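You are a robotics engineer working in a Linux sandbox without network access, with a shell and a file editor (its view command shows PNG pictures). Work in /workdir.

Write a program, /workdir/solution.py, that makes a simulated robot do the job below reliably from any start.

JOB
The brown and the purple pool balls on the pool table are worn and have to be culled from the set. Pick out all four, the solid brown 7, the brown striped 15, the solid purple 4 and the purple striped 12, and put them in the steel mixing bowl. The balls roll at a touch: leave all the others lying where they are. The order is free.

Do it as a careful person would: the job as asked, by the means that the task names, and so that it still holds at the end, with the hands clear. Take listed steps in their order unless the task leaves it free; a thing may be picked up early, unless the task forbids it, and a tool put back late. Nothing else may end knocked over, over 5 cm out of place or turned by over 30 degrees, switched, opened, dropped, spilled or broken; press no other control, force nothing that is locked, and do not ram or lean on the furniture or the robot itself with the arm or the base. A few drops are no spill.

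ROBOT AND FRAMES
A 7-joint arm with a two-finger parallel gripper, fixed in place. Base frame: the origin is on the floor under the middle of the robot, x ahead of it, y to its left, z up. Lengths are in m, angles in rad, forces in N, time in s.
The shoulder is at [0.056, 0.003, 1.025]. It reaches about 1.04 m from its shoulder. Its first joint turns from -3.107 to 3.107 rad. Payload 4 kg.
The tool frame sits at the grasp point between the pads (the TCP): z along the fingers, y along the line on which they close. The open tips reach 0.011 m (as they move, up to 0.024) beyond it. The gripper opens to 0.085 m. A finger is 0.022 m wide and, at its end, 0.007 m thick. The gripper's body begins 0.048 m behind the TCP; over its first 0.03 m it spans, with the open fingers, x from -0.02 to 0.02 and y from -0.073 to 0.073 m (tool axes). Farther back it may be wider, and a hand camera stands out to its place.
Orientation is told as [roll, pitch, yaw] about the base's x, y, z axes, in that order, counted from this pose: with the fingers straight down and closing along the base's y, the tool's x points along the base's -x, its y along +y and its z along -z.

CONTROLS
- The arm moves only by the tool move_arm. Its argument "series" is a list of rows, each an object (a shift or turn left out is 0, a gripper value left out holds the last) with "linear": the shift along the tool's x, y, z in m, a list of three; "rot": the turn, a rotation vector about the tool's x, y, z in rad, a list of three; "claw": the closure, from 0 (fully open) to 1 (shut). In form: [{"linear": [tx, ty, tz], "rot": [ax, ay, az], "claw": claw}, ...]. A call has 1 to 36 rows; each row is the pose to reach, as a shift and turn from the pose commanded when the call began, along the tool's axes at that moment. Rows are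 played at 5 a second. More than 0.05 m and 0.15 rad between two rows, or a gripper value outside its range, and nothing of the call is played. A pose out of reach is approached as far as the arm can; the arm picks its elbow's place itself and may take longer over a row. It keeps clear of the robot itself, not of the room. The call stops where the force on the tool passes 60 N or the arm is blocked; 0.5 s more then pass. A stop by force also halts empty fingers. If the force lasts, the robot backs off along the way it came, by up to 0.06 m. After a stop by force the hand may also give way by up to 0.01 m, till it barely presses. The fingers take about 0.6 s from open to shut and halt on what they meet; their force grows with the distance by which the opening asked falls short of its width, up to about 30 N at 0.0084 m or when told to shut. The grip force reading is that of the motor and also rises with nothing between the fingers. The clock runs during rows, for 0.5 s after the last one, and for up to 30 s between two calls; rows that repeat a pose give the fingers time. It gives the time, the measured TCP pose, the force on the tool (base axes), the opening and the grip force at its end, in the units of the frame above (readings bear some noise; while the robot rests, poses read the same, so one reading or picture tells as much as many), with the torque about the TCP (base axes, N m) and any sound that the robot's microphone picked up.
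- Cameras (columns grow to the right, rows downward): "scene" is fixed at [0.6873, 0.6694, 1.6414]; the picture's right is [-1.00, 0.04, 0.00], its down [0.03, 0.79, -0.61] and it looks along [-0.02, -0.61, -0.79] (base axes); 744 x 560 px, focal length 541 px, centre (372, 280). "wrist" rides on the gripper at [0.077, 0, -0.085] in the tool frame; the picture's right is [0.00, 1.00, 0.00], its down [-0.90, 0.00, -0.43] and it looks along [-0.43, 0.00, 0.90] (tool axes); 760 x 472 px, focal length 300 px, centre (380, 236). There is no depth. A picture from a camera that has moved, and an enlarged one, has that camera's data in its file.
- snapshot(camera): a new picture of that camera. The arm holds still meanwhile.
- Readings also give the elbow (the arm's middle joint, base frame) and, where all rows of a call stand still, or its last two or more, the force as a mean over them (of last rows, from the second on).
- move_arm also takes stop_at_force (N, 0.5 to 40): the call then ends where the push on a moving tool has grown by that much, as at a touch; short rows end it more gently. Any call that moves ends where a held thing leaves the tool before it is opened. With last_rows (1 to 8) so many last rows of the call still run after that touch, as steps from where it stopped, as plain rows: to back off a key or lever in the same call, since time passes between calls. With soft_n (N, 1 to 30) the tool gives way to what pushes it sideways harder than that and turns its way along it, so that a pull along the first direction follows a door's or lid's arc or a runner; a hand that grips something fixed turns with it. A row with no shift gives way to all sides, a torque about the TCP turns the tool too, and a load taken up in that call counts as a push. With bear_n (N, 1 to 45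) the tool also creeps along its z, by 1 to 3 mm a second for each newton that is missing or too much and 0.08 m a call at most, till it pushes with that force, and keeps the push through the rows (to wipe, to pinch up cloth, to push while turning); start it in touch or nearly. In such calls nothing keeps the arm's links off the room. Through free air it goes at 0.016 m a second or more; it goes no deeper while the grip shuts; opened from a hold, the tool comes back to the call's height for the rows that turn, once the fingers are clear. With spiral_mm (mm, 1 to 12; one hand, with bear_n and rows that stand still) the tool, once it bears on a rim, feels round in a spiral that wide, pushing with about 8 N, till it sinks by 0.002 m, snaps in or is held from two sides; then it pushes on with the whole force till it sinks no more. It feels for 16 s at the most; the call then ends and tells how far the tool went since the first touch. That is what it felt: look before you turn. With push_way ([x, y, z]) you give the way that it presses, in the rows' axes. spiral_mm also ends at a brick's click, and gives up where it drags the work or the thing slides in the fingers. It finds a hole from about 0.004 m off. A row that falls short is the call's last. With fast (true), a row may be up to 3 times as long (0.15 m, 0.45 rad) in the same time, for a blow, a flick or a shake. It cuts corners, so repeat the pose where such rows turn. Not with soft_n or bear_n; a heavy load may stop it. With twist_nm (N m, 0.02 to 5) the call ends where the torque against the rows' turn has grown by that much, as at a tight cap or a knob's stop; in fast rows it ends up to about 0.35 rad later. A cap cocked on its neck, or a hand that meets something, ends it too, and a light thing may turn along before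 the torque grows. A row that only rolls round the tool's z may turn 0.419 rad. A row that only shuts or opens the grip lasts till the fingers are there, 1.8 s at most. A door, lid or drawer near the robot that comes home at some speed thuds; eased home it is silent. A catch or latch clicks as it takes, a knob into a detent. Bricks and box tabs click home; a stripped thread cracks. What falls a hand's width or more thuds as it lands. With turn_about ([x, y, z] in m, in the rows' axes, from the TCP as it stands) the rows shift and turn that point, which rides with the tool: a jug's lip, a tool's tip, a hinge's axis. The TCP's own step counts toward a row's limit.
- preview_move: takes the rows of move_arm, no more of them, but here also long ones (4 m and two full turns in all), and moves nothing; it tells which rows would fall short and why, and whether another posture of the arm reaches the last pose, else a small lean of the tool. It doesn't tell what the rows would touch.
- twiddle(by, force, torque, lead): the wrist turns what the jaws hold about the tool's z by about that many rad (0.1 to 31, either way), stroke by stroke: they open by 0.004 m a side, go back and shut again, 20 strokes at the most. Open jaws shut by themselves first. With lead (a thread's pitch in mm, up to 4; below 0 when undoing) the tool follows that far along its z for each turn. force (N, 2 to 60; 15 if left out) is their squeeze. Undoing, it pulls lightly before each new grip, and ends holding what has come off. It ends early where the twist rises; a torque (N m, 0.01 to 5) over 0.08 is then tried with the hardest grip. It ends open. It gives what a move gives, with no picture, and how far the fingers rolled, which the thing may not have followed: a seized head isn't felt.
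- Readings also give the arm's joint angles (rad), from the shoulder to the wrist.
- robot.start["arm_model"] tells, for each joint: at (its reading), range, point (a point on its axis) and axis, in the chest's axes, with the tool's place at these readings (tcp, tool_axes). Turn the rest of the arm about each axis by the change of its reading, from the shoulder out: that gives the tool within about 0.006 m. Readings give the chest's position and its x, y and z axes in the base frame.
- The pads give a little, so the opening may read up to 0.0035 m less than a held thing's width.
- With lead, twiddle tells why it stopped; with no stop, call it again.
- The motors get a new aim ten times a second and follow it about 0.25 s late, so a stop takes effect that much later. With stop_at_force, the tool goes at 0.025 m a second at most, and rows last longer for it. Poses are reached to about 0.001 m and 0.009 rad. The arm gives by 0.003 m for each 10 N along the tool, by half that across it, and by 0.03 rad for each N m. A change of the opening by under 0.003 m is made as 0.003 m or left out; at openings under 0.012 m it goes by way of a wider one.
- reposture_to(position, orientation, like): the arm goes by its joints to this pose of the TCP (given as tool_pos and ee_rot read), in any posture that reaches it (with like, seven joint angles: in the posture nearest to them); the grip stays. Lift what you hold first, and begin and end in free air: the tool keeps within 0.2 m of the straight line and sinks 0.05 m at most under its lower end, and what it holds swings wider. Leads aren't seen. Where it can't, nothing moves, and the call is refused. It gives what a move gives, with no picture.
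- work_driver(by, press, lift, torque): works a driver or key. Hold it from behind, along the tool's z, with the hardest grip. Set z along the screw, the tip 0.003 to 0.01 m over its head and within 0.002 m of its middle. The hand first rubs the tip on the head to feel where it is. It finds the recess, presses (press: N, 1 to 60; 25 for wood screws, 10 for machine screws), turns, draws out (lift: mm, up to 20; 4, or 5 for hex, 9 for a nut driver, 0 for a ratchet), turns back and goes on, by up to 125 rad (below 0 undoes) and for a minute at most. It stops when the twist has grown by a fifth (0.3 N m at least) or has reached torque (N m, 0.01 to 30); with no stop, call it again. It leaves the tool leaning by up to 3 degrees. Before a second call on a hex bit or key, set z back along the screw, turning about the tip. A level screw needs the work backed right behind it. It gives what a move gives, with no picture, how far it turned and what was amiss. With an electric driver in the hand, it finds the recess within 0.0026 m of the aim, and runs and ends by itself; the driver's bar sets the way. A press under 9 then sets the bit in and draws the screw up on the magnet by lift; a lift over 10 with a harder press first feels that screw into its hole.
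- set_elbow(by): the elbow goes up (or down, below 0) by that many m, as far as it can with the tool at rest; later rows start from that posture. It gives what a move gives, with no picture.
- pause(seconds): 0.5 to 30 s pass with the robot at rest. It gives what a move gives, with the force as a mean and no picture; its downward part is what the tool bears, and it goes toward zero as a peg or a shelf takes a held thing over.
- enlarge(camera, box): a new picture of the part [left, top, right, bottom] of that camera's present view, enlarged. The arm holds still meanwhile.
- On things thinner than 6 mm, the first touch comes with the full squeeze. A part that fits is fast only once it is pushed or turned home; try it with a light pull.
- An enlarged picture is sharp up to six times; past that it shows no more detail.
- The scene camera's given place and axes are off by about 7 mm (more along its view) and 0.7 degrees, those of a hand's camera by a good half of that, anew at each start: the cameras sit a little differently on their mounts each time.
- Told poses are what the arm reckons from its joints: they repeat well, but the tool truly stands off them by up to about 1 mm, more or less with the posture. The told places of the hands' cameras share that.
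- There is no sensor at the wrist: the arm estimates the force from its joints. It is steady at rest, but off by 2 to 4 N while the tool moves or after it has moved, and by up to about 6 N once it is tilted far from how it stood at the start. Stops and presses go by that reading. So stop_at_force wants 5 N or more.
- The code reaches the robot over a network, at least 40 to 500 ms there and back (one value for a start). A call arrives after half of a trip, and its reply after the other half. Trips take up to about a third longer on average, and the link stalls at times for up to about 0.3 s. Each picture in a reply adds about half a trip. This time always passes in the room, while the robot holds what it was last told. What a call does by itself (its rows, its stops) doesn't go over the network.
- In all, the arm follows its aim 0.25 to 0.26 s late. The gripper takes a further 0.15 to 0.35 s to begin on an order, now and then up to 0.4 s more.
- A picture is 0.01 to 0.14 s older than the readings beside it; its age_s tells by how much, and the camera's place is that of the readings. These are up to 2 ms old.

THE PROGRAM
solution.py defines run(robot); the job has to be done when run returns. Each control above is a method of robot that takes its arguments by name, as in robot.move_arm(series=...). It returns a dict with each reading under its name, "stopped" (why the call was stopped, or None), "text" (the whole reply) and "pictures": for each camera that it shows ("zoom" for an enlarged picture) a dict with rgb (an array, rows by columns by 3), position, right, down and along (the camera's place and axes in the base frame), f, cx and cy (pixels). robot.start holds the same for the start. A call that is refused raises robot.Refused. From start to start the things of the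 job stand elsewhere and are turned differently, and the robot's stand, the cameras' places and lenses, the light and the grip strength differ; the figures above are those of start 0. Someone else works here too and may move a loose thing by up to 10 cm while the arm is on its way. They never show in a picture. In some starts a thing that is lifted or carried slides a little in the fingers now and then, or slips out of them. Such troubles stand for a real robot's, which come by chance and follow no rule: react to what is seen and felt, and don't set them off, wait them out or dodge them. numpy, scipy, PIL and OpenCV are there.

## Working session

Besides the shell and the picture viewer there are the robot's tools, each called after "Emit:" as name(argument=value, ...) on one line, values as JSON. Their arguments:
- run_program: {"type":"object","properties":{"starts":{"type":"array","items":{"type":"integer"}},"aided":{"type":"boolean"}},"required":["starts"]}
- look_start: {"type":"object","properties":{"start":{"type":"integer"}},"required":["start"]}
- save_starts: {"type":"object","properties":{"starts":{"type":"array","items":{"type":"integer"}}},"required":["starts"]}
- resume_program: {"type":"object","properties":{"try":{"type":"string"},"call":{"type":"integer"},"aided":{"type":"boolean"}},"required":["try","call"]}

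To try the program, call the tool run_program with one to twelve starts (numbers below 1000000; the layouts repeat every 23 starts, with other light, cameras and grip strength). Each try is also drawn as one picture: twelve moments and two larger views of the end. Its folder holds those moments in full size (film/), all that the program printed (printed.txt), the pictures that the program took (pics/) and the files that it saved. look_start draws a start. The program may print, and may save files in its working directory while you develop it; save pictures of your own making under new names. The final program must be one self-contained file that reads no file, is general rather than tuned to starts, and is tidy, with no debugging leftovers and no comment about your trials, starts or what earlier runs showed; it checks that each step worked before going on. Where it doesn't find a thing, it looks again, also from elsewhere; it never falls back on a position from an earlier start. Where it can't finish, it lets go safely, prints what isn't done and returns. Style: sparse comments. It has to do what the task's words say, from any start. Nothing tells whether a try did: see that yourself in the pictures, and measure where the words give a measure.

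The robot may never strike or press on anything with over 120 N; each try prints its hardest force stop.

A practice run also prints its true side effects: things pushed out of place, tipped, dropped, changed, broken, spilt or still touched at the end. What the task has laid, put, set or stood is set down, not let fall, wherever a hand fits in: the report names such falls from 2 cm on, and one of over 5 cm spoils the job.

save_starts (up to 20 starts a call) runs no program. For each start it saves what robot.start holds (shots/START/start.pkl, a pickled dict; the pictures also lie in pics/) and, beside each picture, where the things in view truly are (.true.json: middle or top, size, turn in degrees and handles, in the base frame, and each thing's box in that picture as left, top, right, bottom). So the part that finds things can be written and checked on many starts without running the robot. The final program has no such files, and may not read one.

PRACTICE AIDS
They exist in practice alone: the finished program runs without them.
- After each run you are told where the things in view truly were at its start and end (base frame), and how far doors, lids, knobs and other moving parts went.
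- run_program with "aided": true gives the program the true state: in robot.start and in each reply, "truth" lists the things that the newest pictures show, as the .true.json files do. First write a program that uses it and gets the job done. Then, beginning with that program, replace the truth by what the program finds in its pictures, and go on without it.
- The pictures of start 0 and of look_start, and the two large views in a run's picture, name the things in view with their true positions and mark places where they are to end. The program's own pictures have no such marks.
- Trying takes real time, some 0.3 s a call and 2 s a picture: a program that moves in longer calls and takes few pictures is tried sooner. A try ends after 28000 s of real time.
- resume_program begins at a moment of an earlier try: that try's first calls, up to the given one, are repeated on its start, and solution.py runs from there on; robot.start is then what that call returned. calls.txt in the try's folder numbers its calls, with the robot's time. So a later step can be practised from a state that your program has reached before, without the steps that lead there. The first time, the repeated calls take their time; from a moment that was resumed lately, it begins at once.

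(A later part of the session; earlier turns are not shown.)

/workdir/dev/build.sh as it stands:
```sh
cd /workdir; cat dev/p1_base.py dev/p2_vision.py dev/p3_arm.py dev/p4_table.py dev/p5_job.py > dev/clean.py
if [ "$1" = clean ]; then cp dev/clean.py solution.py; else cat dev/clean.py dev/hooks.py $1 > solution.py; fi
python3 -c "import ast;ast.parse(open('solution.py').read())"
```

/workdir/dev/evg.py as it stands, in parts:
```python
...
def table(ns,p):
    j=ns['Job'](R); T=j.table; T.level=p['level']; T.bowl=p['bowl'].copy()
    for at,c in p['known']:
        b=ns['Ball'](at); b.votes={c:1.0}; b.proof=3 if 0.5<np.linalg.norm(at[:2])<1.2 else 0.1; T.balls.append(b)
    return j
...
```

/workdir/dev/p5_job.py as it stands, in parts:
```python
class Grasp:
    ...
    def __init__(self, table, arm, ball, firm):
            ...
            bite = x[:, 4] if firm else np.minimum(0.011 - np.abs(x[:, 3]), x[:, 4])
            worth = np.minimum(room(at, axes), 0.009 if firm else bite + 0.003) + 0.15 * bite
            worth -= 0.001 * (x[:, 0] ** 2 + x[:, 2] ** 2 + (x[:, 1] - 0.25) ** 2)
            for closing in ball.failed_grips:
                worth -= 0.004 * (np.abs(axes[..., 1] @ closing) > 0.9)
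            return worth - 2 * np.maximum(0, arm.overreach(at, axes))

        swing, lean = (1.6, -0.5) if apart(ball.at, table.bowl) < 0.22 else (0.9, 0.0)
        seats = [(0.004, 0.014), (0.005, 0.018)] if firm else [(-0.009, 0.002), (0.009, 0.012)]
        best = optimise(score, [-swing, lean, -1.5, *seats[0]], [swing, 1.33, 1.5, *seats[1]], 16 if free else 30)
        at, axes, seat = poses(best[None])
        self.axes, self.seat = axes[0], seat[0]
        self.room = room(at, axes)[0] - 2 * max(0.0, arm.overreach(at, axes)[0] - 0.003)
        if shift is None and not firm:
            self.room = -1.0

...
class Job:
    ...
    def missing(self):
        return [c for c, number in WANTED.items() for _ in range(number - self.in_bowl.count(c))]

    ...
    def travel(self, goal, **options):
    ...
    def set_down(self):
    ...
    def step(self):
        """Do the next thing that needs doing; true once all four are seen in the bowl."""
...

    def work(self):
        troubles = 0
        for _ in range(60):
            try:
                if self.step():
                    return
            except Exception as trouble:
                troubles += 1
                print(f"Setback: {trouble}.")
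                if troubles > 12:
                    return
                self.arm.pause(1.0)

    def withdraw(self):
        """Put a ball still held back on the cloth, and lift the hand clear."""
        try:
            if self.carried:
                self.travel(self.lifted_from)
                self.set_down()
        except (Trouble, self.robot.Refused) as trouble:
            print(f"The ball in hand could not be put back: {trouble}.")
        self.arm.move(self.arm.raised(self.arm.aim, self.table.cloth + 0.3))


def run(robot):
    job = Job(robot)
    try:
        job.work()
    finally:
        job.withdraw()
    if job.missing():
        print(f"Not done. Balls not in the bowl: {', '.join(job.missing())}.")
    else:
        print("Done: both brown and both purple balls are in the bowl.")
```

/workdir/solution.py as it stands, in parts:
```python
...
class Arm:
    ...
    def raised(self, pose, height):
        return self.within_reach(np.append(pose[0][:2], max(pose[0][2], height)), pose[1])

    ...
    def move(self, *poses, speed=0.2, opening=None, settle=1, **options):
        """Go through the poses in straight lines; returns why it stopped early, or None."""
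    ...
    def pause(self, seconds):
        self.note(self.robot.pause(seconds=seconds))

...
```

```bash
cat /tmp/bash_jobs.1000/728caaef88e6/stdout /tmp/bash_jobs.1000/728caaef88e6/stderr
```

```text
 0 F10.2 | F10.0 | P10.0 b 6.9 bowl432 t5 | F 9.8 | P 6.5 b 3.6 bowl427 t7 | F 9.3
 0 F 9.4 | F 9.2 | P10.0 b 6.9 bowl432 t4 | F 9.1 | P 6.5 b 3.6 bowl427 t5 | F 9.0
 1 F10.2 | F10.2 | P10.2 b 7.2 bowl431 t4 | F10.1 | P 7.0 b 4.0 bowl437 t5 | F10.0
 1 F 9.4 | F 9.4 | P10.2 b 7.2 bowl431 t5 | F 9.2 | P 7.0 b 4.0 bowl437 t5 | F 9.3
 2 F 9.9 | F 9.6 | P10.0 b 7.0 bowl397 t7 | F 9.6 | P 6.9 b 3.9 bowl400 t6 | F 9.0
 2 F 9.3 | F 9.0 | P10.0 b 7.0 bowl397 t5 | F 9.0 | P 6.9 b 3.9 bowl400 t6 | F 9.0
 3 F 9.9 | F10.1 | P10.0 b 7.0 bowl356 t7 | F10.1 | P 7.0 b 4.0 bowl361 t7 | F 9.4
 3 F 9.2 | F 9.4 | P10.0 b 7.0 bowl356 t8 | F 9.4 | P 7.0 b 4.0 bowl361 t8 | F 9.0
 4 F10.2 | F10.0 | P10.1 b 7.1 bowl385 t6 | F10.1 | P 7.1 b 4.0 bowl397 t7 | F10.0
 4 F 9.4 | F 9.4 | P10.1 b 7.1 bowl385 t6 | F 9.4 | P 7.1 b 4.0 bowl397 t6 | F 9.4
 5 F10.2 | F10.1 | P10.1 b 7.0 bowl388 t6 | F 9.7 | P 6.6 b 3.6 bowl380 t7 | F 9.3
 5 F 9.4 | F 9.4 | P10.1 b 7.0 bowl388 t6 | F 9.1 | P 6.6 b 3.6 bowl380 t8 | F 9.0
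 6 F10.2 | F10.2 | P10.1 b 7.1 bowl358 t8 | F10.1 | P 6.8 b 3.7 bowl363 t11 | F10.0
 6 F 9.4 | F 9.4 | P10.1 b 7.1 bowl358 t9 | F 9.4 | P 6.8 b 3.7 bowl363 t11 | F 9.2
 7 F10.2 | F10.0 | P 9.9 b 6.9 bowl417 t8 | F10.1 | P 7.1 b 4.1 bowl420 t7 | F10.0
 7 F 9.4 | F 9.4 | P 9.9 b 6.9 bowl417 t7 | F 9.4 | P 7.1 b 4.1 bowl420 t7 | F 9.4
 8 F10.0 | F10.1 | P10.1 b 7.1 bowl327 t10 | F 9.9 | P 7.0 b 4.0 bowl339 t15 | F10.1
 8 F 9.4 | F 9.3 | P10.1 b 7.1 bowl327 t13 | F 9.2 | P 7.0 b 4.0 bowl339 t11 | F 9.3
 9 F10.2 | F 9.6 | P 8.8 b 5.7 bowl402 t7 | F 9.1 | P 5.3 b 2.3 bowl403 t7 | F 9.1
 9 F 9.4 | F 9.0 | P 8.8 b 5.7 bowl402 t7 | F 9.0 | P 5.3 b 2.3 bowl403 t7 | F 9.1
10 F10.2 | F 9.9 | F 6.1 | P 7.1 b 4.1 bowl351 t12 | F10.2
10 F 9.4 | F 9.3 | P 9.7 b 6.7 bowl350 t10 | F 9.4 | P 7.1 b 4.1 bowl351 t11 | F 9.2
11 F10.2 | F 9.1 | P 9.5 b 6.5 bowl346 t11 | F 9.6 | P 6.9 b 3.9 bowl335 t13 | F 9.3
11 F 9.4 | F 9.1 | P 9.5 b 6.5 bowl346 t11 | F 9.1 | P 6.9 b 3.9 bowl335 t14 | F 9.0
12 F10.2 | F10.0 | F 6.3 | P 7.0 b 4.0 bowl375 t8 | F10.2
12 F 9.4 | F 9.4 | P10.1 b 7.1 bowl369 t10 | F 9.5 | P 7.0 b 4.0 bowl375 t9 | F 9.4
13 F10.2 | F 9.0 | P 8.0 b 5.0 bowl379 t9 | F 9.1 | P 5.3 b 2.3 bowl372 t8 | F 9.2
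13 F 9.4 | F 9.0 | P 8.0 b 5.0 bowl379 t8 | F 9.0 | P 5.3 b 2.3 bowl372 t9 | F 9.0
14 F10.2 | F10.0 | P 8.9 b 5.9 bowl349 t10 | F 9.1 | P 5.2 b 2.2 bowl353 t11 | F 9.0
14 F 9.4 | F 9.4 | P 8.9 b 5.9 bowl349 t8 | F 9.0 | P 5.2 b 2.2 bowl353 t10 | F 9.0
15 F10.2 | F 9.8 | P 8.8 b 5.7 bowl458 t5 | F 9.2 | P 5.0 b 2.0 bowl455 t6 | F 9.2
15 F 9.4 | F 9.0 | P 8.8 b 5.7 bowl458 t4 | F 9.0 | P 5.0 b 2.0 bowl455 t6 | F 9.0
16 F10.2 | F 9.8 | P 9.7 b 6.7 bowl336 t11 | F 9.7 | P 6.8 b 3.8 bowl343 t11 | F 9.3
16 F 9.4 | F 9.2 | P 9.7 b 6.7 bowl336 t9 | F 9.1 | P 6.8 b 3.8 bowl343 t11 | F 9.2
17 F10.2 | F10.2 | F10.1 | P 7.1 b 4.0 bowl318 t14 | F10.1
17 F 9.4 | F 9.2 | F 9.2 | P 7.1 b 4.0 bowl318 t14 | F 9.4
18 F10.2 | F 9.5 | P10.2 b 7.2 bowl305 t15 | F10.0 | P 7.0 b 4.0 bowl305 t16 | F 9.8
18 F 9.4 | F 9.1 | P10.2 b 7.2 bowl305 t14 | F 9.4 | P 7.0 b 4.0 bowl305 t15 | F 9.2
19 F10.2 | F 9.6 | P10.0 b 7.0 bowl433 t6 | F 9.7 | P 6.6 b 3.6 bowl437 t7 | F 9.4
19 F 9.4 | F 9.0 | P10.0 b 7.0 bowl433 t6 | F 9.2 | P 6.6 b 3.6 bowl437 t6 | F 9.0
20 F10.2 | F10.0 | P 9.9 b 6.9 bowl392 t7 | F 9.9 | P 6.5 b 3.6 bowl393 t9 | F 9.2
20 F 9.4 | F 9.4 | P 9.9 b 6.9 bowl392 t10 | F 9.1 | P 6.5 b 3.6 bowl393 t9 | F 9.0
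21 F10.2 | F10.1 | P10.0 b 6.9 bowl353 t11 | F10.0 | P 7.1 b 4.1 bowl339 t14 | F10.1
21 F 9.4 | F 9.4 | P10.0 b 6.9 bowl353 t12 | F 9.4 | P 7.1 b 4.1 bowl339 t13 | F 9.3
22 F10.2 | F 9.8 | P 9.7 b 6.7 bowl391 t7 | F 9.7 | P 7.0 b 3.9 bowl388 t7 | F 9.3
22 F 9.4 | F 9.1 | P 9.7 b 6.7 bowl391 t7 | F 9.0 | P 7.0 b 3.9 bowl388 t9 | F 9.0
0.55 [4.4 3.1 2.9 3.  2.6 4.4 2.9 2.6] [6.7 4.4 6.9 9.1 3.8 2.8 6.6 2.6]
0.7 [4.4 4.4 2.8 3.  2.6 3.3 3.  2.6] [9.6 3.6 6.5 7.  3.4 4.1 6.4 2.6]
0.8 [9.1 8.7 3.2 3.2 2.6 7.7 6.5 2.7] [8.1 9.3 8.2 7.3 6.2 8.1 8.1 2.6]
0.84 [11.5 11.7  9.   5.4  4.2 10.2  9.7  7.8] [19.1  7.8 11.8 11.8  5.3 12.9 12.1  4.8]
```

```bash
cd /workdir; sed -i 's/seats = \[(0.004, 0.014), (0.005, 0.018)\]/seats = [(0.003, 0.014), (0.004, 0.018)]/' dev/p5_job.py; bash dev/build.sh clean; python3 -m pyflakes solution.py 2>&1 | head; awk 'length>120{print FILENAME": "FNR": "length}' solution.py; wc -l solution.py; python3 - <<'E'
import ast,re
src=open('/workdir/solution.py').read(); t=ast.parse(src)
names=set()
for n in ast.walk(t):
    if isinstance(n,(ast.FunctionDef,ast.ClassDef)): names.add(n.name)
    if isinstance(n,ast.Attribute) and isinstance(n.ctx,ast.Store): names.add(n.attr)
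    if isinstance(n,ast.Name) and isinstance(n.ctx,ast.Store): names.add(n.id)
loads={n.id for n in ast.walk(t) if isinstance(n,ast.Name) and isinstance(n.ctx,ast.Load)}|{n.attr for n in ast.walk(t) if isinstance(n,ast.Attribute) and isinstance(n.ctx,ast.Load)}
print('never read:',names-loads)
for f in ast.walk(t):
    if isinstance(f,ast.FunctionDef):
        st={n.id for n in ast.walk(f) if isinstance(n,ast.Name) and isinstance(n.ctx,ast.Store)}|{a.arg for a in f.args.args}
        ld={n.id for n in ast.walk(f) if isinstance(n,ast.Name) and isinstance(n.ctx,ast.Load)}
        if st-ld-{'_','self'}: print(f.name,st-ld-{'_','self'})
E
grep -n "#" solution.py
```

```text
python3.13: No module named pyflakes
1146 solution.py
never read: {'run', '__init__', '_'}
8:BALL = 0.0286           # radius of a pool ball
9:USUAL_CLOTH = 0.77      # height of a pool table: a first guess, measured later
11:BOWL_WALL = np.array([(0.0, 0.004), (0.0555, 0.004), (0.083, 0.033), (0.105, 0.072), (0.122, 0.123)])   # radius, height
12:OVER_RIM = 0.19         # height of the tool above the cloth on longer ways
19:CONTRASTS = np.float32([[0.133, 1, 0], [0.133, -1, -1], [0.133, 0, 1]])   # lightness, red - green, blue - green
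22:          "green": (-0.15, -0.2, -0.22)}                                   # contrasts to the cloth
23:# Edges of an open pad in mm of the tool frame: from, to, and the way to the lighter side.
725:    # Looking
893:        if len(colours) != len(self.in_bowl) or "plain" not in colours:     # a striped ball may show only its white cap
897:    # Moving
939:    # Taking a ball
1026:    # Putting it down
1091:    # The whole job
```

```bash
cd /workdir; python3 - <<'E'
def sub(s,old,new):
    assert s.count(old)==1,old
    return s.replace(old,new)
s=open('dev/p5_job.py').read()
a=s.index("    def work(self):")
s=s[:a]+'''    def work(self):
        setbacks = 0
        for _ in range(60):
            try:
                if self.step():
                    return True
            except Exception as trouble:
                setbacks += 1
                print(f"Setback: {trouble}.")
                if setbacks > 12:
                    break
                self.arm.pause(1.0)
        return False

    def withdraw(self):
        """Put a ball still held back on the cloth, and lift the hand clear."""
        try:
            if self.carried:
                self.travel(self.lifted_from)
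                self.set_down()
            self.arm.move(self.arm.raised(self.arm.aim, self.table.cloth + 0.3))
        except (Trouble, self.robot.Refused) as trouble:
            print(f"The hand could not be cleared: {trouble}.")


def run(robot):
    job = Job(robot)
    done = job.work()
    job.withdraw()
    if done:
        print("Done: both brown and both purple balls are in the bowl.")
    elif job.missing():
        print(f"Not done. Balls not in the bowl: {', '.join(job.missing())}.")
    else:
        print("Not done: four balls were put in the bowl, but could not be counted there.")
'''
open('dev/p5_job.py','w').write(s)
s=open('dev/p1_base.py').read()
s=sub(s,'''BOWL_WALL = np.array([(0.0, 0.004), (0.0555, 0.004), (0.083, 0.033), (0.105, 0.072), (0.122, 0.123)])   # radius, height
''','''BOWL_WALL = np.array([(0, 0.004), (0.0555, 0.004), (0.083, 0.033), (0.105, 0.072), (0.122, 0.123)])   # radius, height
''')
open('dev/p1_base.py','w').write(s)
E
bash dev/build.sh clean; sed -n 660,1150p solution.py
```

```text
class Grasp:
    """A way to take a ball: the tool's axes and the seat, where the ball's middle lies in them.

    A firm grasp has the ball deep between the pads. Where neighbours leave no room for that,
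    the fingertips only pinch it, which is enough to draw it out just over the cloth.
    """

    def __init__(self, table, arm, ball, firm):
        self.firm = firm
        free = table.free_space(ball.at, ball) > 0.04
        shift = None if free and firm else table.way_out(ball, arm.shoulder)
        self.exit = 0.05 * UP if shift is None else shift + 0.004 * UP
        self.opening = 2 * BALL + (0.014 if free else 0.007)
        self.hand, shut = Hand(self.opening), Hand(2 * BALL)
        self.clear_height = table.level + BALL + 0.012
        ahead = arm.heading(ball.at)

        def poses(x):
            axes = hand_axes(ahead + x[:, 0], x[:, 1], x[:, 2])
            seat = np.column_stack([x[:, 3], np.zeros(len(x)), shut.tip - x[:, 4]])
            return ball.at - (axes @ seat[..., None])[..., 0], axes, seat

        def room(at, axes):
            retreat = [up * UP - back * axes[..., 2] for back, up in ((0, 0), (0.015, 0), (0.035, 0), (0.035, 0.015))]
            way_in = [at + shift for shift in retreat]
            way_out = [at + length * unit(self.exit) for length in (0.002, 0.015, 0.03)]
            way_out += [at + self.exit + shift for shift in (retreat[0], retreat[2], retreat[2] + 0.04 * UP)]
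            return np.min([table.room(np.array(way_in), axes[None], self.hand, ball).min(0),
                           table.room(np.array(way_out), axes[None], shut, ball).min(0),
                           table.forearm_room(arm.wrist(at, axes), arm.shoulder)], 0)

        def score(x):
            at, axes, _ = poses(x)
            bite = x[:, 4] if firm else np.minimum(0.011 - np.abs(x[:, 3]), x[:, 4])
            worth = np.minimum(room(at, axes), 0.009 if firm else bite + 0.003) + 0.15 * bite
            worth -= 0.001 * (x[:, 0] ** 2 + x[:, 2] ** 2 + (x[:, 1] - 0.25) ** 2)
            for closing in ball.failed_grips:
                worth -= 0.004 * (np.abs(axes[..., 1] @ closing) > 0.9)
            return worth - 2 * np.maximum(0, arm.overreach(at, axes))

        swing, lean = (1.6, -0.5) if apart(ball.at, table.bowl) < 0.22 else (0.9, 0.0)
        seats = [(0.003, 0.014), (0.004, 0.018)] if firm else [(-0.009, 0.002), (0.009, 0.012)]
        best = optimise(score, [-swing, lean, -1.5, *seats[0]], [swing, 1.33, 1.5, *seats[1]], 16 if free else 30)
        at, axes, seat = poses(best[None])
        self.axes, self.seat = axes[0], seat[0]
        self.room = room(at, axes)[0] - 2 * max(0.0, arm.overreach(at, axes)[0] - 0.003)
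        if shift is None and not firm:
            self.room = -1.0

    def approach(self, centre):
        """Three poses: clear above all balls, just short of the ball, and round it."""
        at = centre - self.axes @ self.seat
        near = at - 0.035 * self.axes[:, 2]
        lowest = near[2] + (self.hand.corners @ self.axes[2]).min()
        return [(p, self.axes) for p in (near + max(0.015, self.clear_height - lowest) * UP, near, at)]


class Job:
    def __init__(self, robot):
        self.robot, self.arm, self.table = robot, Arm(robot), Table()
        self.mount = np.zeros(6)
        self.carried = self.seat = self.lifted_from = self.doubted_bowl = None
        self.in_bowl, self.bumps = [], []

    # Looking

    def picture(self):
        view = View(self.robot.snapshot(camera="wrist")["pictures"]["wrist"])
        self.prepare(view)
        return view

    def prepare(self, view):
        view.correct(self.mount)
        view.hidden[:] = 0
        at, axes = view.tool()
        for solid in Hand(self.arm.opening).solids[:12]:
            view.hide(at + solid @ axes.T, 4 if self.mount.any() else 16)
        if self.carried:
            self.find_seat(view)
            view.hide(view.outline(at + axes @ self.seat, [1.03])[:, 0], 3)

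    def find_seat(self, view):
        """Follow the carried ball if it has slid in the fingers."""
        at, axes = view.tool()
        shifts = [(x, 0, z) for x in (0, -0.006, 0.006, -0.012) for z in (0, 0.008, -0.005, 0.015)]
        best = max((Sighting(view, at + axes @ (self.seat + shift)) for shift in shifts), key=lambda s: s.support)
        if best.support > 0.7:
            self.seat = (best.by_size - at) @ axes * [1, 0, 1]

    def look(self):
        view = self.picture()
        self.table.spot_bowl(view)
        self.table.absorb(view, self.table.register(view, self.table.sightings(view)))
        self.arm.anchor(view.tool()[0])
        return view

    def look_from_afar(self):
        """Rough places of the coloured balls, from the fixed camera."""
        view = View(self.robot.snapshot(camera="scene")["pictures"]["scene"])
        if self.table.bowl is None:
            self.table.spot_bowl(view)
        cloth = cloth_tone(view)
        return [s for s in self.table.sightings(view)
                if s.colour != "plain" and s.support > 0.6 and 0.35 < apart(s.at, self.arm.shoulder) < 1.2
                and like_cloth(view.sample(view.tone, view.outline(s.at, [1.5, 2.5])), cloth).mean() > 0.2]

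    def overview(self, heading):
        spot = np.append(self.arm.shoulder[:2], self.table.level) + 0.78 * level_way(heading)
        return self.arm.sight(spot, 0.52, heading, 0.6)

    def close_view(self, spot):
        tilt = np.interp(apart(spot, self.arm.shoulder), [0.4, 0.75], [0.25, 0.85])
        return self.arm.sight(spot, 0.36, self.arm.heading(spot), tilt)

    def get_bearings(self):
        """Find the balls and view them from several sides, which also calibrates the hand camera."""
        arm, table = self.arm, self.table
        rough = [s.at for s in self.look_from_afar()]
        headings = [arm.heading(np.median(rough, 0))] if rough else []
        for heading in headings + [0.0, 0.7, -0.7, 1.4, -1.4]:
            try:
                arm.posture(*self.overview(heading))
            except self.robot.Refused:
                continue
            views = [self.picture()]
            self.fit_pads(views)
            table.spot_bowl(views[0])
            found = table.sightings(views[0])
            if len(found) >= 5:
                break
        else:
            raise Trouble("the pool balls were not found")
        table.absorb(views[0], found)
        middle = np.median([s.at for s in found], 0)
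        heading = arm.heading(middle)
        middle -= 0.07 * level_way(heading)
        for distance, tilt, roll in ((0.36, 0.3, 1.2), (0.36, 0.3, -1.2), (0.3, 0.85, 0.0)):
            self.travel(arm.sight(middle, distance, heading, tilt, roll))
            views.append(self.picture())
        for _ in range(2):
            self.fit_pads(views)
            self.adjust(views)
        self.fit_pads(views)
        table.spot_bowl(views[0])
        table.cloth_tone = cloth_tone(views[0])

    def fit_pads(self, views):
        grey = np.median([v.smooth.mean(-1) for v in views], 0)
        self.mount[:3] -= pad_offset(views[0], grey) @ CAMERA_AXES
        for view in views:
            self.prepare(view)

    def adjust(self, views):
        """Fit the camera's turn on its mount, the table's height and the balls' places to all views."""
        table, count = self.table, len(views)
        found = [table.sightings(view) for view in views]
        table.balls = []
        for view, sightings in zip(views, found):
            table.absorb(view, sightings)
        seen = [(k, table.balls.index(b), s) for k in range(count) for s in found[k] if (b := table.match(s, 0.012))]

        def misses(p):
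            errors, places = p[4:4 + 3 * count].reshape(-1, 3), p[4 + 3 * count:].reshape(-1, 2)
            axes = [v.told_axes @ turn(p[:3]) for v in views]
            return np.concatenate([s.misses(np.append(places[b], p[3]), views[k].at + errors[k], axes[k])
                                   for k, b, s in seen] + [p[:3] / 0.01, errors.ravel() / 0.001])

        first = np.concatenate([self.mount[3:], [table.level], np.zeros(3 * count)] + [b.at[:2] for b in table.balls])
        best = least_squares(misses, first, loss="soft_l1", x_scale=0.001, max_nfev=12).x
        self.mount[3:], table.level = best[:3], best[3]
        for ball, place in zip(table.balls, best[4 + 3 * count:].reshape(-1, 2)):
            ball.at = np.append(place, table.level)

    def missing(self):
        return [c for c, number in WANTED.items() for _ in range(number - self.in_bowl.count(c))]

    def targets(self):
        chosen = []
        for colour in WANTED:
            balls = [b for b in self.table.balls if b.colour == colour and b.proof > 0.15]
            chosen += sorted(balls, key=lambda b: -b.proof * b.votes[colour] ** 0.5)[:self.missing().count(colour)]
        return chosen

    def all_in_sight(self):
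        return self.table.bowl is not None and (self.carried or len(self.targets()) >= len(self.missing()))

    def search(self):
        """Look for what is missing: below the hand, in the bowl, where the fixed camera suggests, then all round."""
        arm, table = self.arm, self.table
        self.travel(arm.raised(arm.aim, table.cloth + OVER_RIM))
        self.look()
        if table.bowl is not None and not self.all_in_sight():
            self.look_into_bowl()
        if self.all_in_sight():
            return
        hints = [s for s in self.look_from_afar() if s.colour in self.missing() and not self.carried]
        poses = [self.close_view(s.at) for s in hints if all(apart(s.at, b.at) > 0.05 for b in self.targets())]
        middle = arm.heading(np.median([b.at for b in table.balls], 0)) if table.balls else 0.0
        for pose in poses + [self.overview(middle + swing) for swing in (0, 0.5, 1.0, -0.5, -1.0)]:
            self.travel(pose)
            self.look()
            if self.all_in_sight():
                return
        if table.bowl is None:
            raise Trouble("the bowl was not found")

    def confirm(self, ball):
        """A close look at a ball that has only been glimpsed."""
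        self.travel(self.close_view(ball.at))
        before = ball.proof
        self.look()
        ball.proof = max(1.0, ball.proof) if ball.proof > before + 0.4 else 0.0

    def look_into_bowl(self):
        """Count the balls in the bowl from over its near side; returns their middles."""
        arm, table, counts = self.arm, self.table, []
        for distance, tilt, roll in ((0.29, 0.33, 0), (0.29, 0.6, 0), (0.42, 0.4, 0), (0.3, 0.4, 0.7)):
            floor = np.append(table.bowl[:2], table.level)
            self.travel(arm.sight(floor, distance, arm.heading(floor), tilt, roll, above=0.28))
            view = self.picture()
            if table.spot_bowl(view) and apart(table.bowl, floor) < 0.025:
                arm.anchor(view.tool()[0])
                counts.append(table.balls_in_bowl(view))
                if len(counts[-1]) >= len(self.in_bowl) and all(s.colour in WANTED for s in counts[-1]):
                    break
            else:
                counts = []
        if not counts:
            table.bowl = None
            raise Trouble("the bowl is not where it was")
        found = max(counts, key=lambda balls: (len(balls), sum(s.colour in WANTED for s in balls)))
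        colours = [s.colour for s in found]
        if len(colours) != len(self.in_bowl) or "plain" not in colours:     # a striped ball may show only its white cap
            self.in_bowl = colours
        return [s.at for s in found]

    # Moving

    def check_hold(self):
        if self.carried and self.arm.opening < 2 * BALL - 0.009:
            colour, self.carried = self.carried.colour, None
            raise Trouble(f"the {colour} ball slipped out of the fingers")

    def go(self, *poses, **options):
        why = self.arm.move(*poses, **options)
        if why and self.carried:
            self.arm.pause(0.5)
        self.check_hold()
        return why

    def route(self, goal, hand):
        """The lowest way to the goal that keeps well clear of everything."""
        arm, table, routes = self.arm, self.table, []
        low = [0, 0.12, 0.16] if apart(arm.aim[0], goal[0]) < 0.12 else []
        for height in low + [OVER_RIM, 0.23, 0.28]:
            vias = [arm.raised(pose, table.cloth + height) for pose in (arm.aim, goal)]
            steps = [arm.within_reach(*p) for p in arm.steps(vias, 0.03)] + [goal]
            at, axes = (np.array(part) for part in zip(arm.aim, *arm.steps(steps, 0.015)))
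            gaps = np.minimum(table.room(at, axes, hand, held=self.seat if self.carried else None),
                              table.forearm_room(arm.wrist(at, axes), arm.shoulder))
            way = np.append(0, np.cumsum(np.linalg.norm(np.diff(at, axis=0), axis=1)))
            needed = np.minimum(np.minimum(gaps[0] + 0.2 * way, gaps[-1] + 0.2 * (way[-1] - way)), 0.03)
            routes.append(((gaps - needed).min(), steps))
            if routes[-1][0] > -0.003:
                break
        return max(routes, key=lambda route: route[0])[1]

    def travel(self, goal, **options):
        arm, height = self.arm, self.table.cloth + 0.27
        hand = Hand(max(arm.opening, options.get("opening", 0), 2 * BALL))
        if self.go(*self.route(goal, hand), **options):
            self.go(arm.raised(arm.aim, height))
            arm.posture(*arm.raised(goal, height))
            self.check_hold()
            if why := self.go(*self.route(goal, hand), **options):
                raise Trouble(f"the arm could not get there: {why}")
        arm.keep_elbow_up()

    # Taking a ball

    def choose(self):
        """The target that is safest to take next, and how."""
        table, arm, plans = self.table, self.arm, []

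        def rank(ball):
            return len(ball.failed_grips), table.free_space(ball.at, ball) < 0.04, apart(ball.at, arm.shoulder)

        for ball in sorted(self.targets(), key=rank):
            for firm, enough in ((True, 0.006), (False, 0.004)):
                plans.append((ball, Grasp(table, arm, ball, firm)))
                if plans[-1][1].room > enough:
                    return plans[-1]
        ball, grasp = max(plans, key=lambda plan: plan[1].room)
        if grasp.room < 0.001:
            ball.proof = 0.5
            raise Trouble(f"the {ball.colour} ball cannot be reached without touching others")
        return ball, grasp

    def check_way(self, ball, grasp):
        hover, near, around = (at for at, _ in grasp.approach(ball.at))
        path = np.vstack([np.linspace(hover, near, 6), np.linspace(near, around, 8)])
        if self.table.room(path, grasp.axes[None], grasp.hand, ball).min() < min(grasp.room - 0.002, 0.004):
            raise Trouble("something is in the way of the fingers")

    def hover_over(self, ball, grasp):
        """Come to just above the ball, and make sure that nothing has changed on the way."""
        arm, table, place = self.arm, self.table, ball.at.copy()
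        hover = arm.within_reach(*grasp.approach(place)[0])
        if apart(place, table.bowl) < 0.35 and apart(place, arm.at) > 0.12:
            self.travel(arm.raised(hover, table.cloth + OVER_RIM))
            table.spot_bowl(self.picture())
            self.check_way(ball, grasp)
        self.travel(hover, opening=grasp.opening, settle=2)
        if self.look() is not ball.view:
            ball.proof = 0.0
            ball.failed_grips.append(grasp.axes[:, 1])
        if ball not in self.targets() or apart(ball.at, place) > 0.005:
            raise Trouble("the ball is not where it was")
        self.check_way(ball, grasp)

    def take(self, ball, grasp):
        arm, table = self.arm, self.table
        self.hover_over(ball, grasp)
        hover, near, around = grasp.approach(ball.at)
        try:
            if why := arm.move(near, around, speed=0.04, settle=2, stop_at_force=12):
                ball.failed_grips.append(grasp.axes[:, 1])
                raise Trouble(f"the reach for the ball stopped: {why}")
            self.close_on(ball, grasp)
        except Trouble:
            self.let_go(grasp.opening, near, arm.within_reach(*hover))
            raise
        self.carried, self.seat = ball, (ball.at - arm.at) @ arm.axes * [1, 0, 1]
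        table.balls.remove(ball)

    def close_on(self, ball, grasp):
        arm, place = self.arm, ball.at.copy()
        for _ in range(2):
            self.look()
            if ball not in self.targets() or apart(ball.at, place) > 0.006:
                raise Trouble("the ball is not where it was")
            around = grasp.approach(ball.at)[-1]
            if np.linalg.norm(arm.at - around[0]) < (0.0025 if grasp.firm else 0.0012):
                break
            arm.move(around, settle=2)
        arm.set_opening(2 * BALL - 0.002, wait=1)
        arm.set_opening(2 * BALL - 0.014)
        if not 2 * BALL - 0.007 < arm.opening < 2 * BALL + 0.004:
            ball.failed_grips.append(grasp.axes[:, 1])
            raise Trouble("the fingers did not close on the ball")

    def fetch(self):
        """Take a target out from among the others; a pinched one is set down again for a firm grasp."""
        ball, grasp = self.choose()
        self.take(ball, grasp)
        self.lifted_from = self.arm.shifted(grasp.exit * [1, 1, 0] + 0.02 * UP)
        self.bumps, self.doubted_bowl = [], None
        try:
            why = self.go(self.arm.shifted(grasp.exit[2] * UP), self.arm.shifted(grasp.exit), speed=0.05)
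        except Trouble:
            self.let_go(grasp.opening, self.arm.shifted(-0.035 * grasp.axes[:, 2]))
            raise
        if why or not grasp.firm:
            self.set_down()

    # Putting it down

    def let_go(self, opening, *retreat):
        self.carried = None
        self.arm.set_opening(opening)
        self.arm.move(*retreat, speed=0.08)

    def set_down(self):
        arm, table, ball = self.arm, self.table, self.carried
        self.picture()
        centre = arm.at + arm.axes @ self.seat
        self.go(arm.shifted((table.level - 0.0007 - centre[2]) * UP), speed=0.02, settle=2, stop_at_force=10)
        self.let_go(2 * BALL + 0.007, arm.shifted((self.seat[2] - 0.052) * arm.axes[:, 2]))
        ball.at, ball.weight, ball.failed_grips = np.append(centre[:2], table.level), 0.0, []
        table.balls.append(ball)
        self.look()

    def plan_release(self, inside):
        """A low spot in the bowl for the ball. Four just fit round its floor; the near places are the harder."""
        arm, table, hand = self.arm, self.table, Hand(2 * BALL + 0.007)
        ahead, rim = arm.heading(table.bowl), ring(table.bowl, [RIM_RADIUS - 0.003], 48)[:, 0]
        places = table.bowl + 0.042 * level_way(ahead + np.radians([135, -135, 45, -45, *range(135, 495, 5)]))
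        place = max(places, key=lambda p: apart(inside, p).min(initial=0.052))

        def poses(x):
            spot = place + x[:, :3] * [1, 1, 0]
            spot[:, 2] = table.resting_height(spot, inside) + x[:, 2]
            return spot, hand_axes(ahead + x[:, 3], x[:, 4], x[:, 5])

        def score(x):
            spot, axes = poses(x)
            at = spot - axes @ self.seat
            corners = at[:, None] + hand.corners @ axes.transpose(0, 2, 1)
            wall = table.cloth + np.interp(apart(corners, table.bowl), *BOWL_WALL.T, right=0)
            room = np.min([0.7 * (corners[..., 2] - wall).min(1), hand.distance(in_tool(rim, at, axes)).min(1) - 0.008,
                           table.forearm_room(arm.wrist(at, axes), arm.shoulder)], 0)
            worth = 3 * np.minimum(room - 0.003, 0) - spot[:, 2] - 0.5 * apart(spot, place)
            if len(inside):
                worth += np.minimum(hand.distance(in_tool(inside, at, axes)).min(1) - BALL - 0.001, 0)
            worth -= 0.001 * (x[:, 3] ** 2 + (x[:, 4] - 0.3) ** 2 + x[:, 5] ** 2)
            return worth - 3 * np.maximum(0, arm.overreach(at + 0.04 * UP, axes))

        best = optimise(score, [-0.03, -0.03, 0.003, -0.5, 0, -1.5], [0.03, 0.03, 0.008, 0.5, 0.9, 1.5], 50)
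        spot, axes = poses(best[None])
        return spot[0], axes[0]

    def put_in_bowl(self):
        arm, table = self.arm, self.table
        spot, axes = self.plan_release(np.reshape(self.look_into_bowl() + self.bumps, (-1, 3)))
        over = arm.raised((spot - axes @ self.seat, axes), table.bowl[2] + 0.06)
        self.travel(over, speed=0.12)
        centre, shown, backed = fit_rim(self.picture(), table.bowl)
        rechecked = self.doubted_bowl is not None and apart(self.doubted_bowl, table.bowl) < 0.01
        if shown and not rechecked and (backed < 0.4 or apart(centre, table.bowl) > 0.012):
            self.doubted_bowl = table.bowl
            raise Trouble("the bowl may have been moved")
        at = spot - axes @ self.seat
        self.go(arm.within_reach(at + 0.045 * UP, axes), (at, axes), speed=0.04, stop_at_force=8)
        if arm.at[2] - at[2] > (0.012 if len(self.bumps) < 2 else 0.045):
            self.bumps.append(arm.at + axes @ self.seat - 2 * BALL * UP)
            self.go(over, speed=0.08)
            raise Trouble("the ball met something on its way into the bowl")
        self.in_bowl.append(self.carried.colour)
        self.let_go(2 * BALL + 0.007, arm.shifted(0.04 * UP), over)

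    # The whole job

    def step(self):
        """Do the next thing that needs doing; true once all four are seen in the bowl."""
        if self.table.cloth_tone is None:
            self.get_bearings()
        if not self.all_in_sight():
            self.search()
        doubtful = [b for b in self.targets() if b.proof < 1]
        if self.carried:
            self.put_in_bowl()
        elif doubtful:
            self.confirm(doubtful[0])
        elif self.targets():
            self.fetch()
        else:
            self.look_into_bowl()
            if self.missing():
                raise Trouble("not all four balls have been found")
            return True
        return False

    def work(self):
        setbacks = 0
        for _ in range(60):
            try:
                if self.step():
                    return True
            except Exception as trouble:
                setbacks += 1
                print(f"Setback: {trouble}.")
                if setbacks > 12:
                    break
                self.arm.pause(1.0)
        return False

    def withdraw(self):
        """Put a ball still held back on the cloth, and lift the hand clear."""
        try:
            if self.carried:
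                self.travel(self.lifted_from)
                self.set_down()
            self.arm.move(self.arm.raised(self.arm.aim, self.table.cloth + 0.3))
        except (Trouble, self.robot.Refused) as trouble:
            print(f"The hand could not be cleared: {trouble}.")


def run(robot):
    job = Job(robot)
    done = job.work()
    job.withdraw()
    if done:
        print("Done: both brown and both purple balls are in the bowl.")
    elif job.missing():
        print(f"Not done. Balls not in the bowl: {', '.join(job.missing())}.")
    else:
        print("Not done: four balls were put in the bowl, but could not be counted there.")
```

Emit:
run_program(starts=[200,201,202,203,204,205,206,207,208,209,210,211])

```text
start 200: the program ran to its end; ended at 249 s after 92 calls; force stops 0; side effects: none; picture: runs/016_start200/film.png
truly, at the start (base frame, m): pool ball middle [0.749, -0.036, 0.799], turned -60.0 degrees; mixing bowl top [0.627, 0.269, 0.774], turned 148.0 degrees; pool ball middle [0.85, -0.166, 0.799], turned 98.0 degrees; pool ball middle [0.958, -0.009, 0.799], turned 67.0 degrees; pool ball middle [0.989, 0.044, 0.799], turned -50.0 degrees; steel mixing bowl middle [0.627, 0.269, 0.832], turned 148.0 degrees
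truly, at the end (base frame, m): pool ball middle [0.589, 0.284, 0.803], turned -67.0 degrees; mixing bowl top [0.627, 0.269, 0.774], turned 148.0 degrees; pool ball middle [0.614, 0.228, 0.803], turned 176.0 degrees; pool ball middle [0.643, 0.306, 0.803], turned 128.0 degrees; pool ball middle [0.666, 0.253, 0.803], turned -72.0 degrees; steel mixing bowl middle [0.627, 0.269, 0.832], turned 148.0 degrees
Done: both brown and both purple balls are in the bowl.

start 201: the program ran to its end; ended at 230 s after 82 calls; force stops 0; side effects: none; picture: runs/016_start201/film.png
truly, at the start (base frame, m): pool ball middle [0.702, -0.052, 0.799], turned -167.0 degrees; pool ball middle [0.779, -0.152, 0.799], turned -98.0 degrees; pool ball middle [0.836, -0.022, 0.799], turned -90.0 degrees; pool ball middle [0.939, -0.006, 0.799], turned -50.0 degrees
truly, at the end (base frame, m): pool ball middle [0.665, 0.299, 0.803], turned -179.0 degrees; mixing bowl top [0.705, 0.283, 0.774], turned -63.0 degrees; pool ball middle [0.685, 0.245, 0.803], turned -20.0 degrees; pool ball middle [0.716, 0.324, 0.803], turned -36.0 degrees; pool ball middle [0.737, 0.27, 0.803], turned -72.0 degrees; steel mixing bowl middle [0.705, 0.283, 0.832], turned -63.0 degrees
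Done: both brown and both purple balls are in the bowl.

start 202: the program ran to its end; ended at 292 s after 96 calls; force stops 0; side effects: none; picture: runs/016_start202/film.png
truly, at the start (base frame, m): pool ball middle [0.65, 0.354, 0.799], turned 178.0 degrees; mixing bowl top [0.481, 0.581, 0.774], turned 135.0 degrees; pool ball middle [0.849, 0.25, 0.799], turned 111.0 degrees; pool ball middle [0.79, 0.495, 0.799], turned 112.0 degrees; pool ball middle [0.774, 0.554, 0.799], turned -5.0 degrees
truly, at the end (base frame, m): pool ball middle [0.44, 0.568, 0.803], turned 166.0 degrees; mixing bowl top [0.481, 0.581, 0.774], turned 135.0 degrees; pool ball middle [0.489, 0.539, 0.803], turned -172.0 degrees; pool ball middle [0.524, 0.584, 0.803], turned 114.0 degrees; pool ball middle [0.48, 0.622, 0.803], turned 49.0 degrees; steel mixing bowl middle [0.481, 0.581, 0.832], turned 135.0 degrees; pool ball middle [0.758, 0.613, 0.799], turned 95.0 degrees; pool ball middle [0.742, 0.672, 0.799], turned 8.0 degrees
Done: both brown and both purple balls are in the bowl.

start 203: the program ran to its end; ended at 268 s after 95 calls; force stops 0; side effects: none; picture: runs/016_start203/film.png
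truly, at the start (base frame, m): pool ball middle [0.719, -0.073, 0.799], turned -1.0 degrees; mixing bowl top [0.696, 0.39, 0.774], turned 21.0 degrees; pool ball middle [0.829, -0.287, 0.799], turned 159.0 degrees; pool ball middle [0.958, -0.059, 0.799], turned 67.0 degrees; pool ball middle [0.989, -0.006, 0.799], turned -50.0 degrees
truly, at the end (base frame, m): pool ball middle [0.655, 0.402, 0.803], turned -4.0 degrees; mixing bowl top [0.696, 0.39, 0.774], turned 21.0 degrees; pool ball middle [0.681, 0.351, 0.803], turned -108.0 degrees; pool ball middle [0.703, 0.433, 0.803], turned 132.0 degrees; pool ball middle [0.73, 0.382, 0.803], turned -66.0 degrees; steel mixing bowl middle [0.696, 0.39, 0.832], turned 21.0 degrees
Done: both brown and both purple balls are in the bowl.

start 204: the program ran to its end; ended at 246 s after 92 calls; force stops 0; side effects: none; picture: runs/016_start204/film.png
truly, at the start (base frame, m): pool ball middle [0.751, -0.027, 0.799], turned -79.0 degrees; mixing bowl top [0.701, 0.345, 0.774], turned -111.0 degrees; pool ball middle [0.83, -0.142, 0.799], turned -176.0 degrees; pool ball middle [0.958, -0.059, 0.799], turned 67.0 degrees; pool ball middle [0.989, -0.006, 0.799], turned -50.0 degrees
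truly, at the end (base frame, m): pool ball middle [0.661, 0.361, 0.803], turned -115.0 degrees; mixing bowl top [0.701, 0.345, 0.774], turned -111.0 degrees; pool ball middle [0.682, 0.307, 0.803], turned -97.0 degrees; pool ball middle [0.714, 0.385, 0.803], turned 105.0 degrees; pool ball middle [0.737, 0.333, 0.803], turned -70.0 degrees; steel mixing bowl middle [0.701, 0.345, 0.832], turned -111.0 degrees
Done: both brown and both purple balls are in the bowl.

start 205: the program ran to its end; ended at 253 s after 92 calls; force stops 0; side effects: none; picture: runs/016_start205/film.png
truly, at the start (base frame, m): pool ball middle [0.683, -0.077, 0.799], turned 80.0 degrees; mixing bowl top [0.841, 0.295, 0.774], turned 157.0 degrees; pool ball middle [0.812, -0.265, 0.799], turned 139.0 degrees; pool ball middle [0.908, -0.109, 0.799], turned 67.0 degrees; pool ball middle [0.939, -0.056, 0.799], turned -50.0 degrees
truly, at the end (base frame, m): pool ball middle [0.807, 0.321, 0.803], turned 94.0 degrees; mixing bowl top [0.841, 0.295, 0.774], turned 157.0 degrees; pool ball middle [0.812, 0.264, 0.803], turned -143.0 degrees; pool ball middle [0.869, 0.264, 0.803], turned 84.0 degrees; pool ball middle [0.865, 0.322, 0.803], turned -15.0 degrees; steel mixing bowl middle [0.841, 0.295, 0.832], turned 157.0 degrees; pool ball middle [1.0, 0.05, 0.799], turned -37.0 degrees; pool ball middle [0.969, -0.003, 0.799], turned 50.0 degrees
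Done: both brown and both purple balls are in the bowl.

start 206: the program ran to its end; ended at 255 s after 92 calls; force stops 0; side effects: none; picture: runs/016_start206/film.png
truly, at the start (base frame, m): pool ball middle [0.681, -0.154, 0.799], turned -111.0 degrees; mixing bowl top [0.68, 0.228, 0.774], turned 131.0 degrees; pool ball middle [0.795, -0.336, 0.799], turned -108.0 degrees; pool ball middle [0.958, -0.159, 0.799], turned 67.0 degrees; pool ball middle [0.989, -0.106, 0.799], turned -50.0 degrees
truly, at the end (base frame, m): pool ball middle [0.675, 0.266, 0.803], turned -94.0 degrees; mixing bowl top [0.68, 0.228, 0.774], turned 131.0 degrees; pool ball middle [0.723, 0.235, 0.803], turned -97.0 degrees; pool ball middle [0.691, 0.187, 0.803], turned 139.0 degrees; pool ball middle [0.644, 0.219, 0.803], turned -58.0 degrees; steel mixing bowl middle [0.68, 0.228, 0.832], turned 131.0 degrees
Done: both brown and both purple balls are in the bowl.

start 207: the program ran to its end; ended at 259 s after 92 calls; force stops 0; side effects: none; picture: runs/016_start207/film.png
truly, at the start (base frame, m): pool ball middle [0.742, -0.095, 0.799], turned -107.0 degrees; mixing bowl top [0.711, 0.388, 0.774], turned -98.0 degrees; pool ball middle [0.803, -0.244, 0.799], turned -91.0 degrees; pool ball middle [0.958, -0.059, 0.799], turned 67.0 degrees; pool ball middle [0.989, -0.006, 0.799], turned -50.0 degrees
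truly, at the end (base frame, m): pool ball middle [0.669, 0.397, 0.803], turned -108.0 degrees; mixing bowl top [0.711, 0.388, 0.774], turned -98.0 degrees; pool ball middle [0.697, 0.347, 0.803], turned 1.0 degrees; pool ball middle [0.717, 0.431, 0.803], turned 132.0 degrees; pool ball middle [0.744, 0.38, 0.803], turned -67.0 degrees; steel mixing bowl middle [0.711, 0.388, 0.832], turned -98.0 degrees
Done: both brown and both purple balls are in the bowl.

start 208: the program ran to its end; ended at 246 s after 92 calls; force stops 0; side effects: none; picture: runs/016_start208/film.png
truly, at the start (base frame, m): pool ball middle [0.636, -0.013, 0.799], turned -38.0 degrees; mixing bowl top [0.616, 0.429, 0.774], turned -15.0 degrees; pool ball middle [0.748, -0.085, 0.799], turned -4.0 degrees; pool ball middle [0.908, -0.009, 0.799], turned 67.0 degrees; pool ball middle [0.939, 0.044, 0.799], turned -50.0 degrees
truly, at the end (base frame, m): pool ball middle [0.574, 0.435, 0.803], turned -40.0 degrees; mixing bowl top [0.616, 0.429, 0.774], turned -15.0 degrees; pool ball middle [0.605, 0.388, 0.803], turned 82.0 degrees; pool ball middle [0.618, 0.472, 0.803], turned 126.0 degrees; pool ball middle [0.649, 0.424, 0.803], turned -63.0 degrees; steel mixing bowl middle [0.616, 0.429, 0.832], turned -15.0 degrees
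Done: both brown and both purple balls are in the bowl.

start 209: the program ran to its end; ended at 256 s after 92 calls; force stops 0; side effects: none; picture: runs/016_start209/film.png
truly, at the start (base frame, m): pool ball middle [0.813, 0.004, 0.799], turned 11.0 degrees; mixing bowl top [0.653, 0.419, 0.774], turned 110.0 degrees; pool ball middle [0.871, -0.181, 0.799], turned 164.0 degrees; pool ball middle [0.959, 0.041, 0.799], turned 67.0 degrees; pool ball middle [0.989, 0.094, 0.799], turned -50.0 degrees
truly, at the end (base frame, m): pool ball middle [0.611, 0.428, 0.803], turned 9.0 degrees; mixing bowl top [0.653, 0.419, 0.774], turned 110.0 degrees; pool ball middle [0.639, 0.378, 0.803], turned -111.0 degrees; pool ball middle [0.657, 0.461, 0.803], turned 122.0 degrees; pool ball middle [0.685, 0.411, 0.803], turned -66.0 degrees; steel mixing bowl middle [0.653, 0.419, 0.832], turned 110.0 degrees
Done: both brown and both purple balls are in the bowl.

start 210: the program ran to its end; ended at 255 s after 94 calls; force stops 0; side effects: none; picture: runs/016_start210/film.png
truly, at the start (base frame, m): pool ball middle [0.69, -0.428, 0.799], turned -128.0 degrees; mixing bowl top [0.772, -0.123, 0.774], turned -179.0 degrees; pool ball middle [0.562, -0.611, 0.799], turned -71.0 degrees; pool ball middle [0.778, -0.507, 0.799], turned 22.0 degrees; pool ball middle [0.837, -0.491, 0.799], turned -95.0 degrees; steel mixing bowl middle [0.772, -0.123, 0.832], turned -179.0 degrees
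truly, at the end (base frame, m): pool ball middle [0.75, -0.086, 0.803], turned -138.0 degrees; mixing bowl top [0.772, -0.123, 0.774], turned -179.0 degrees; pool ball middle [0.743, -0.143, 0.803], turned 4.0 degrees; pool ball middle [0.806, -0.099, 0.803], turned 85.0 degrees; pool ball middle [0.799, -0.156, 0.803], turned -114.0 degrees; steel mixing bowl middle [0.772, -0.123, 0.832], turned -179.0 degrees
Done: both brown and both purple balls are in the bowl.

start 211: the program ran to its end; ended at 252 s after 92 calls; force stops 0; side effects: none; picture: runs/016_start211/film.png
truly, at the start (base frame, m): pool ball middle [0.668, -0.013, 0.799], turned -129.0 degrees; mixing bowl top [0.578, 0.365, 0.774], turned 9.0 degrees; pool ball middle [0.771, -0.199, 0.799], turned -15.0 degrees; pool ball middle [0.908, -0.009, 0.799], turned 67.0 degrees; pool ball middle [0.939, 0.044, 0.799], turned -50.0 degrees
truly, at the end (base frame, m): pool ball middle [0.536, 0.374, 0.803], turned -134.0 degrees; mixing bowl top [0.578, 0.365, 0.774], turned 9.0 degrees; pool ball middle [0.564, 0.324, 0.803], turned 72.0 degrees; pool ball middle [0.582, 0.408, 0.803], turned 135.0 degrees; pool ball middle [0.61, 0.358, 0.803], turned -64.0 degrees; steel mixing bowl middle [0.578, 0.365, 0.832], turned 9.0 degrees
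Done: both brown and both purple balls are in the bowl.
```

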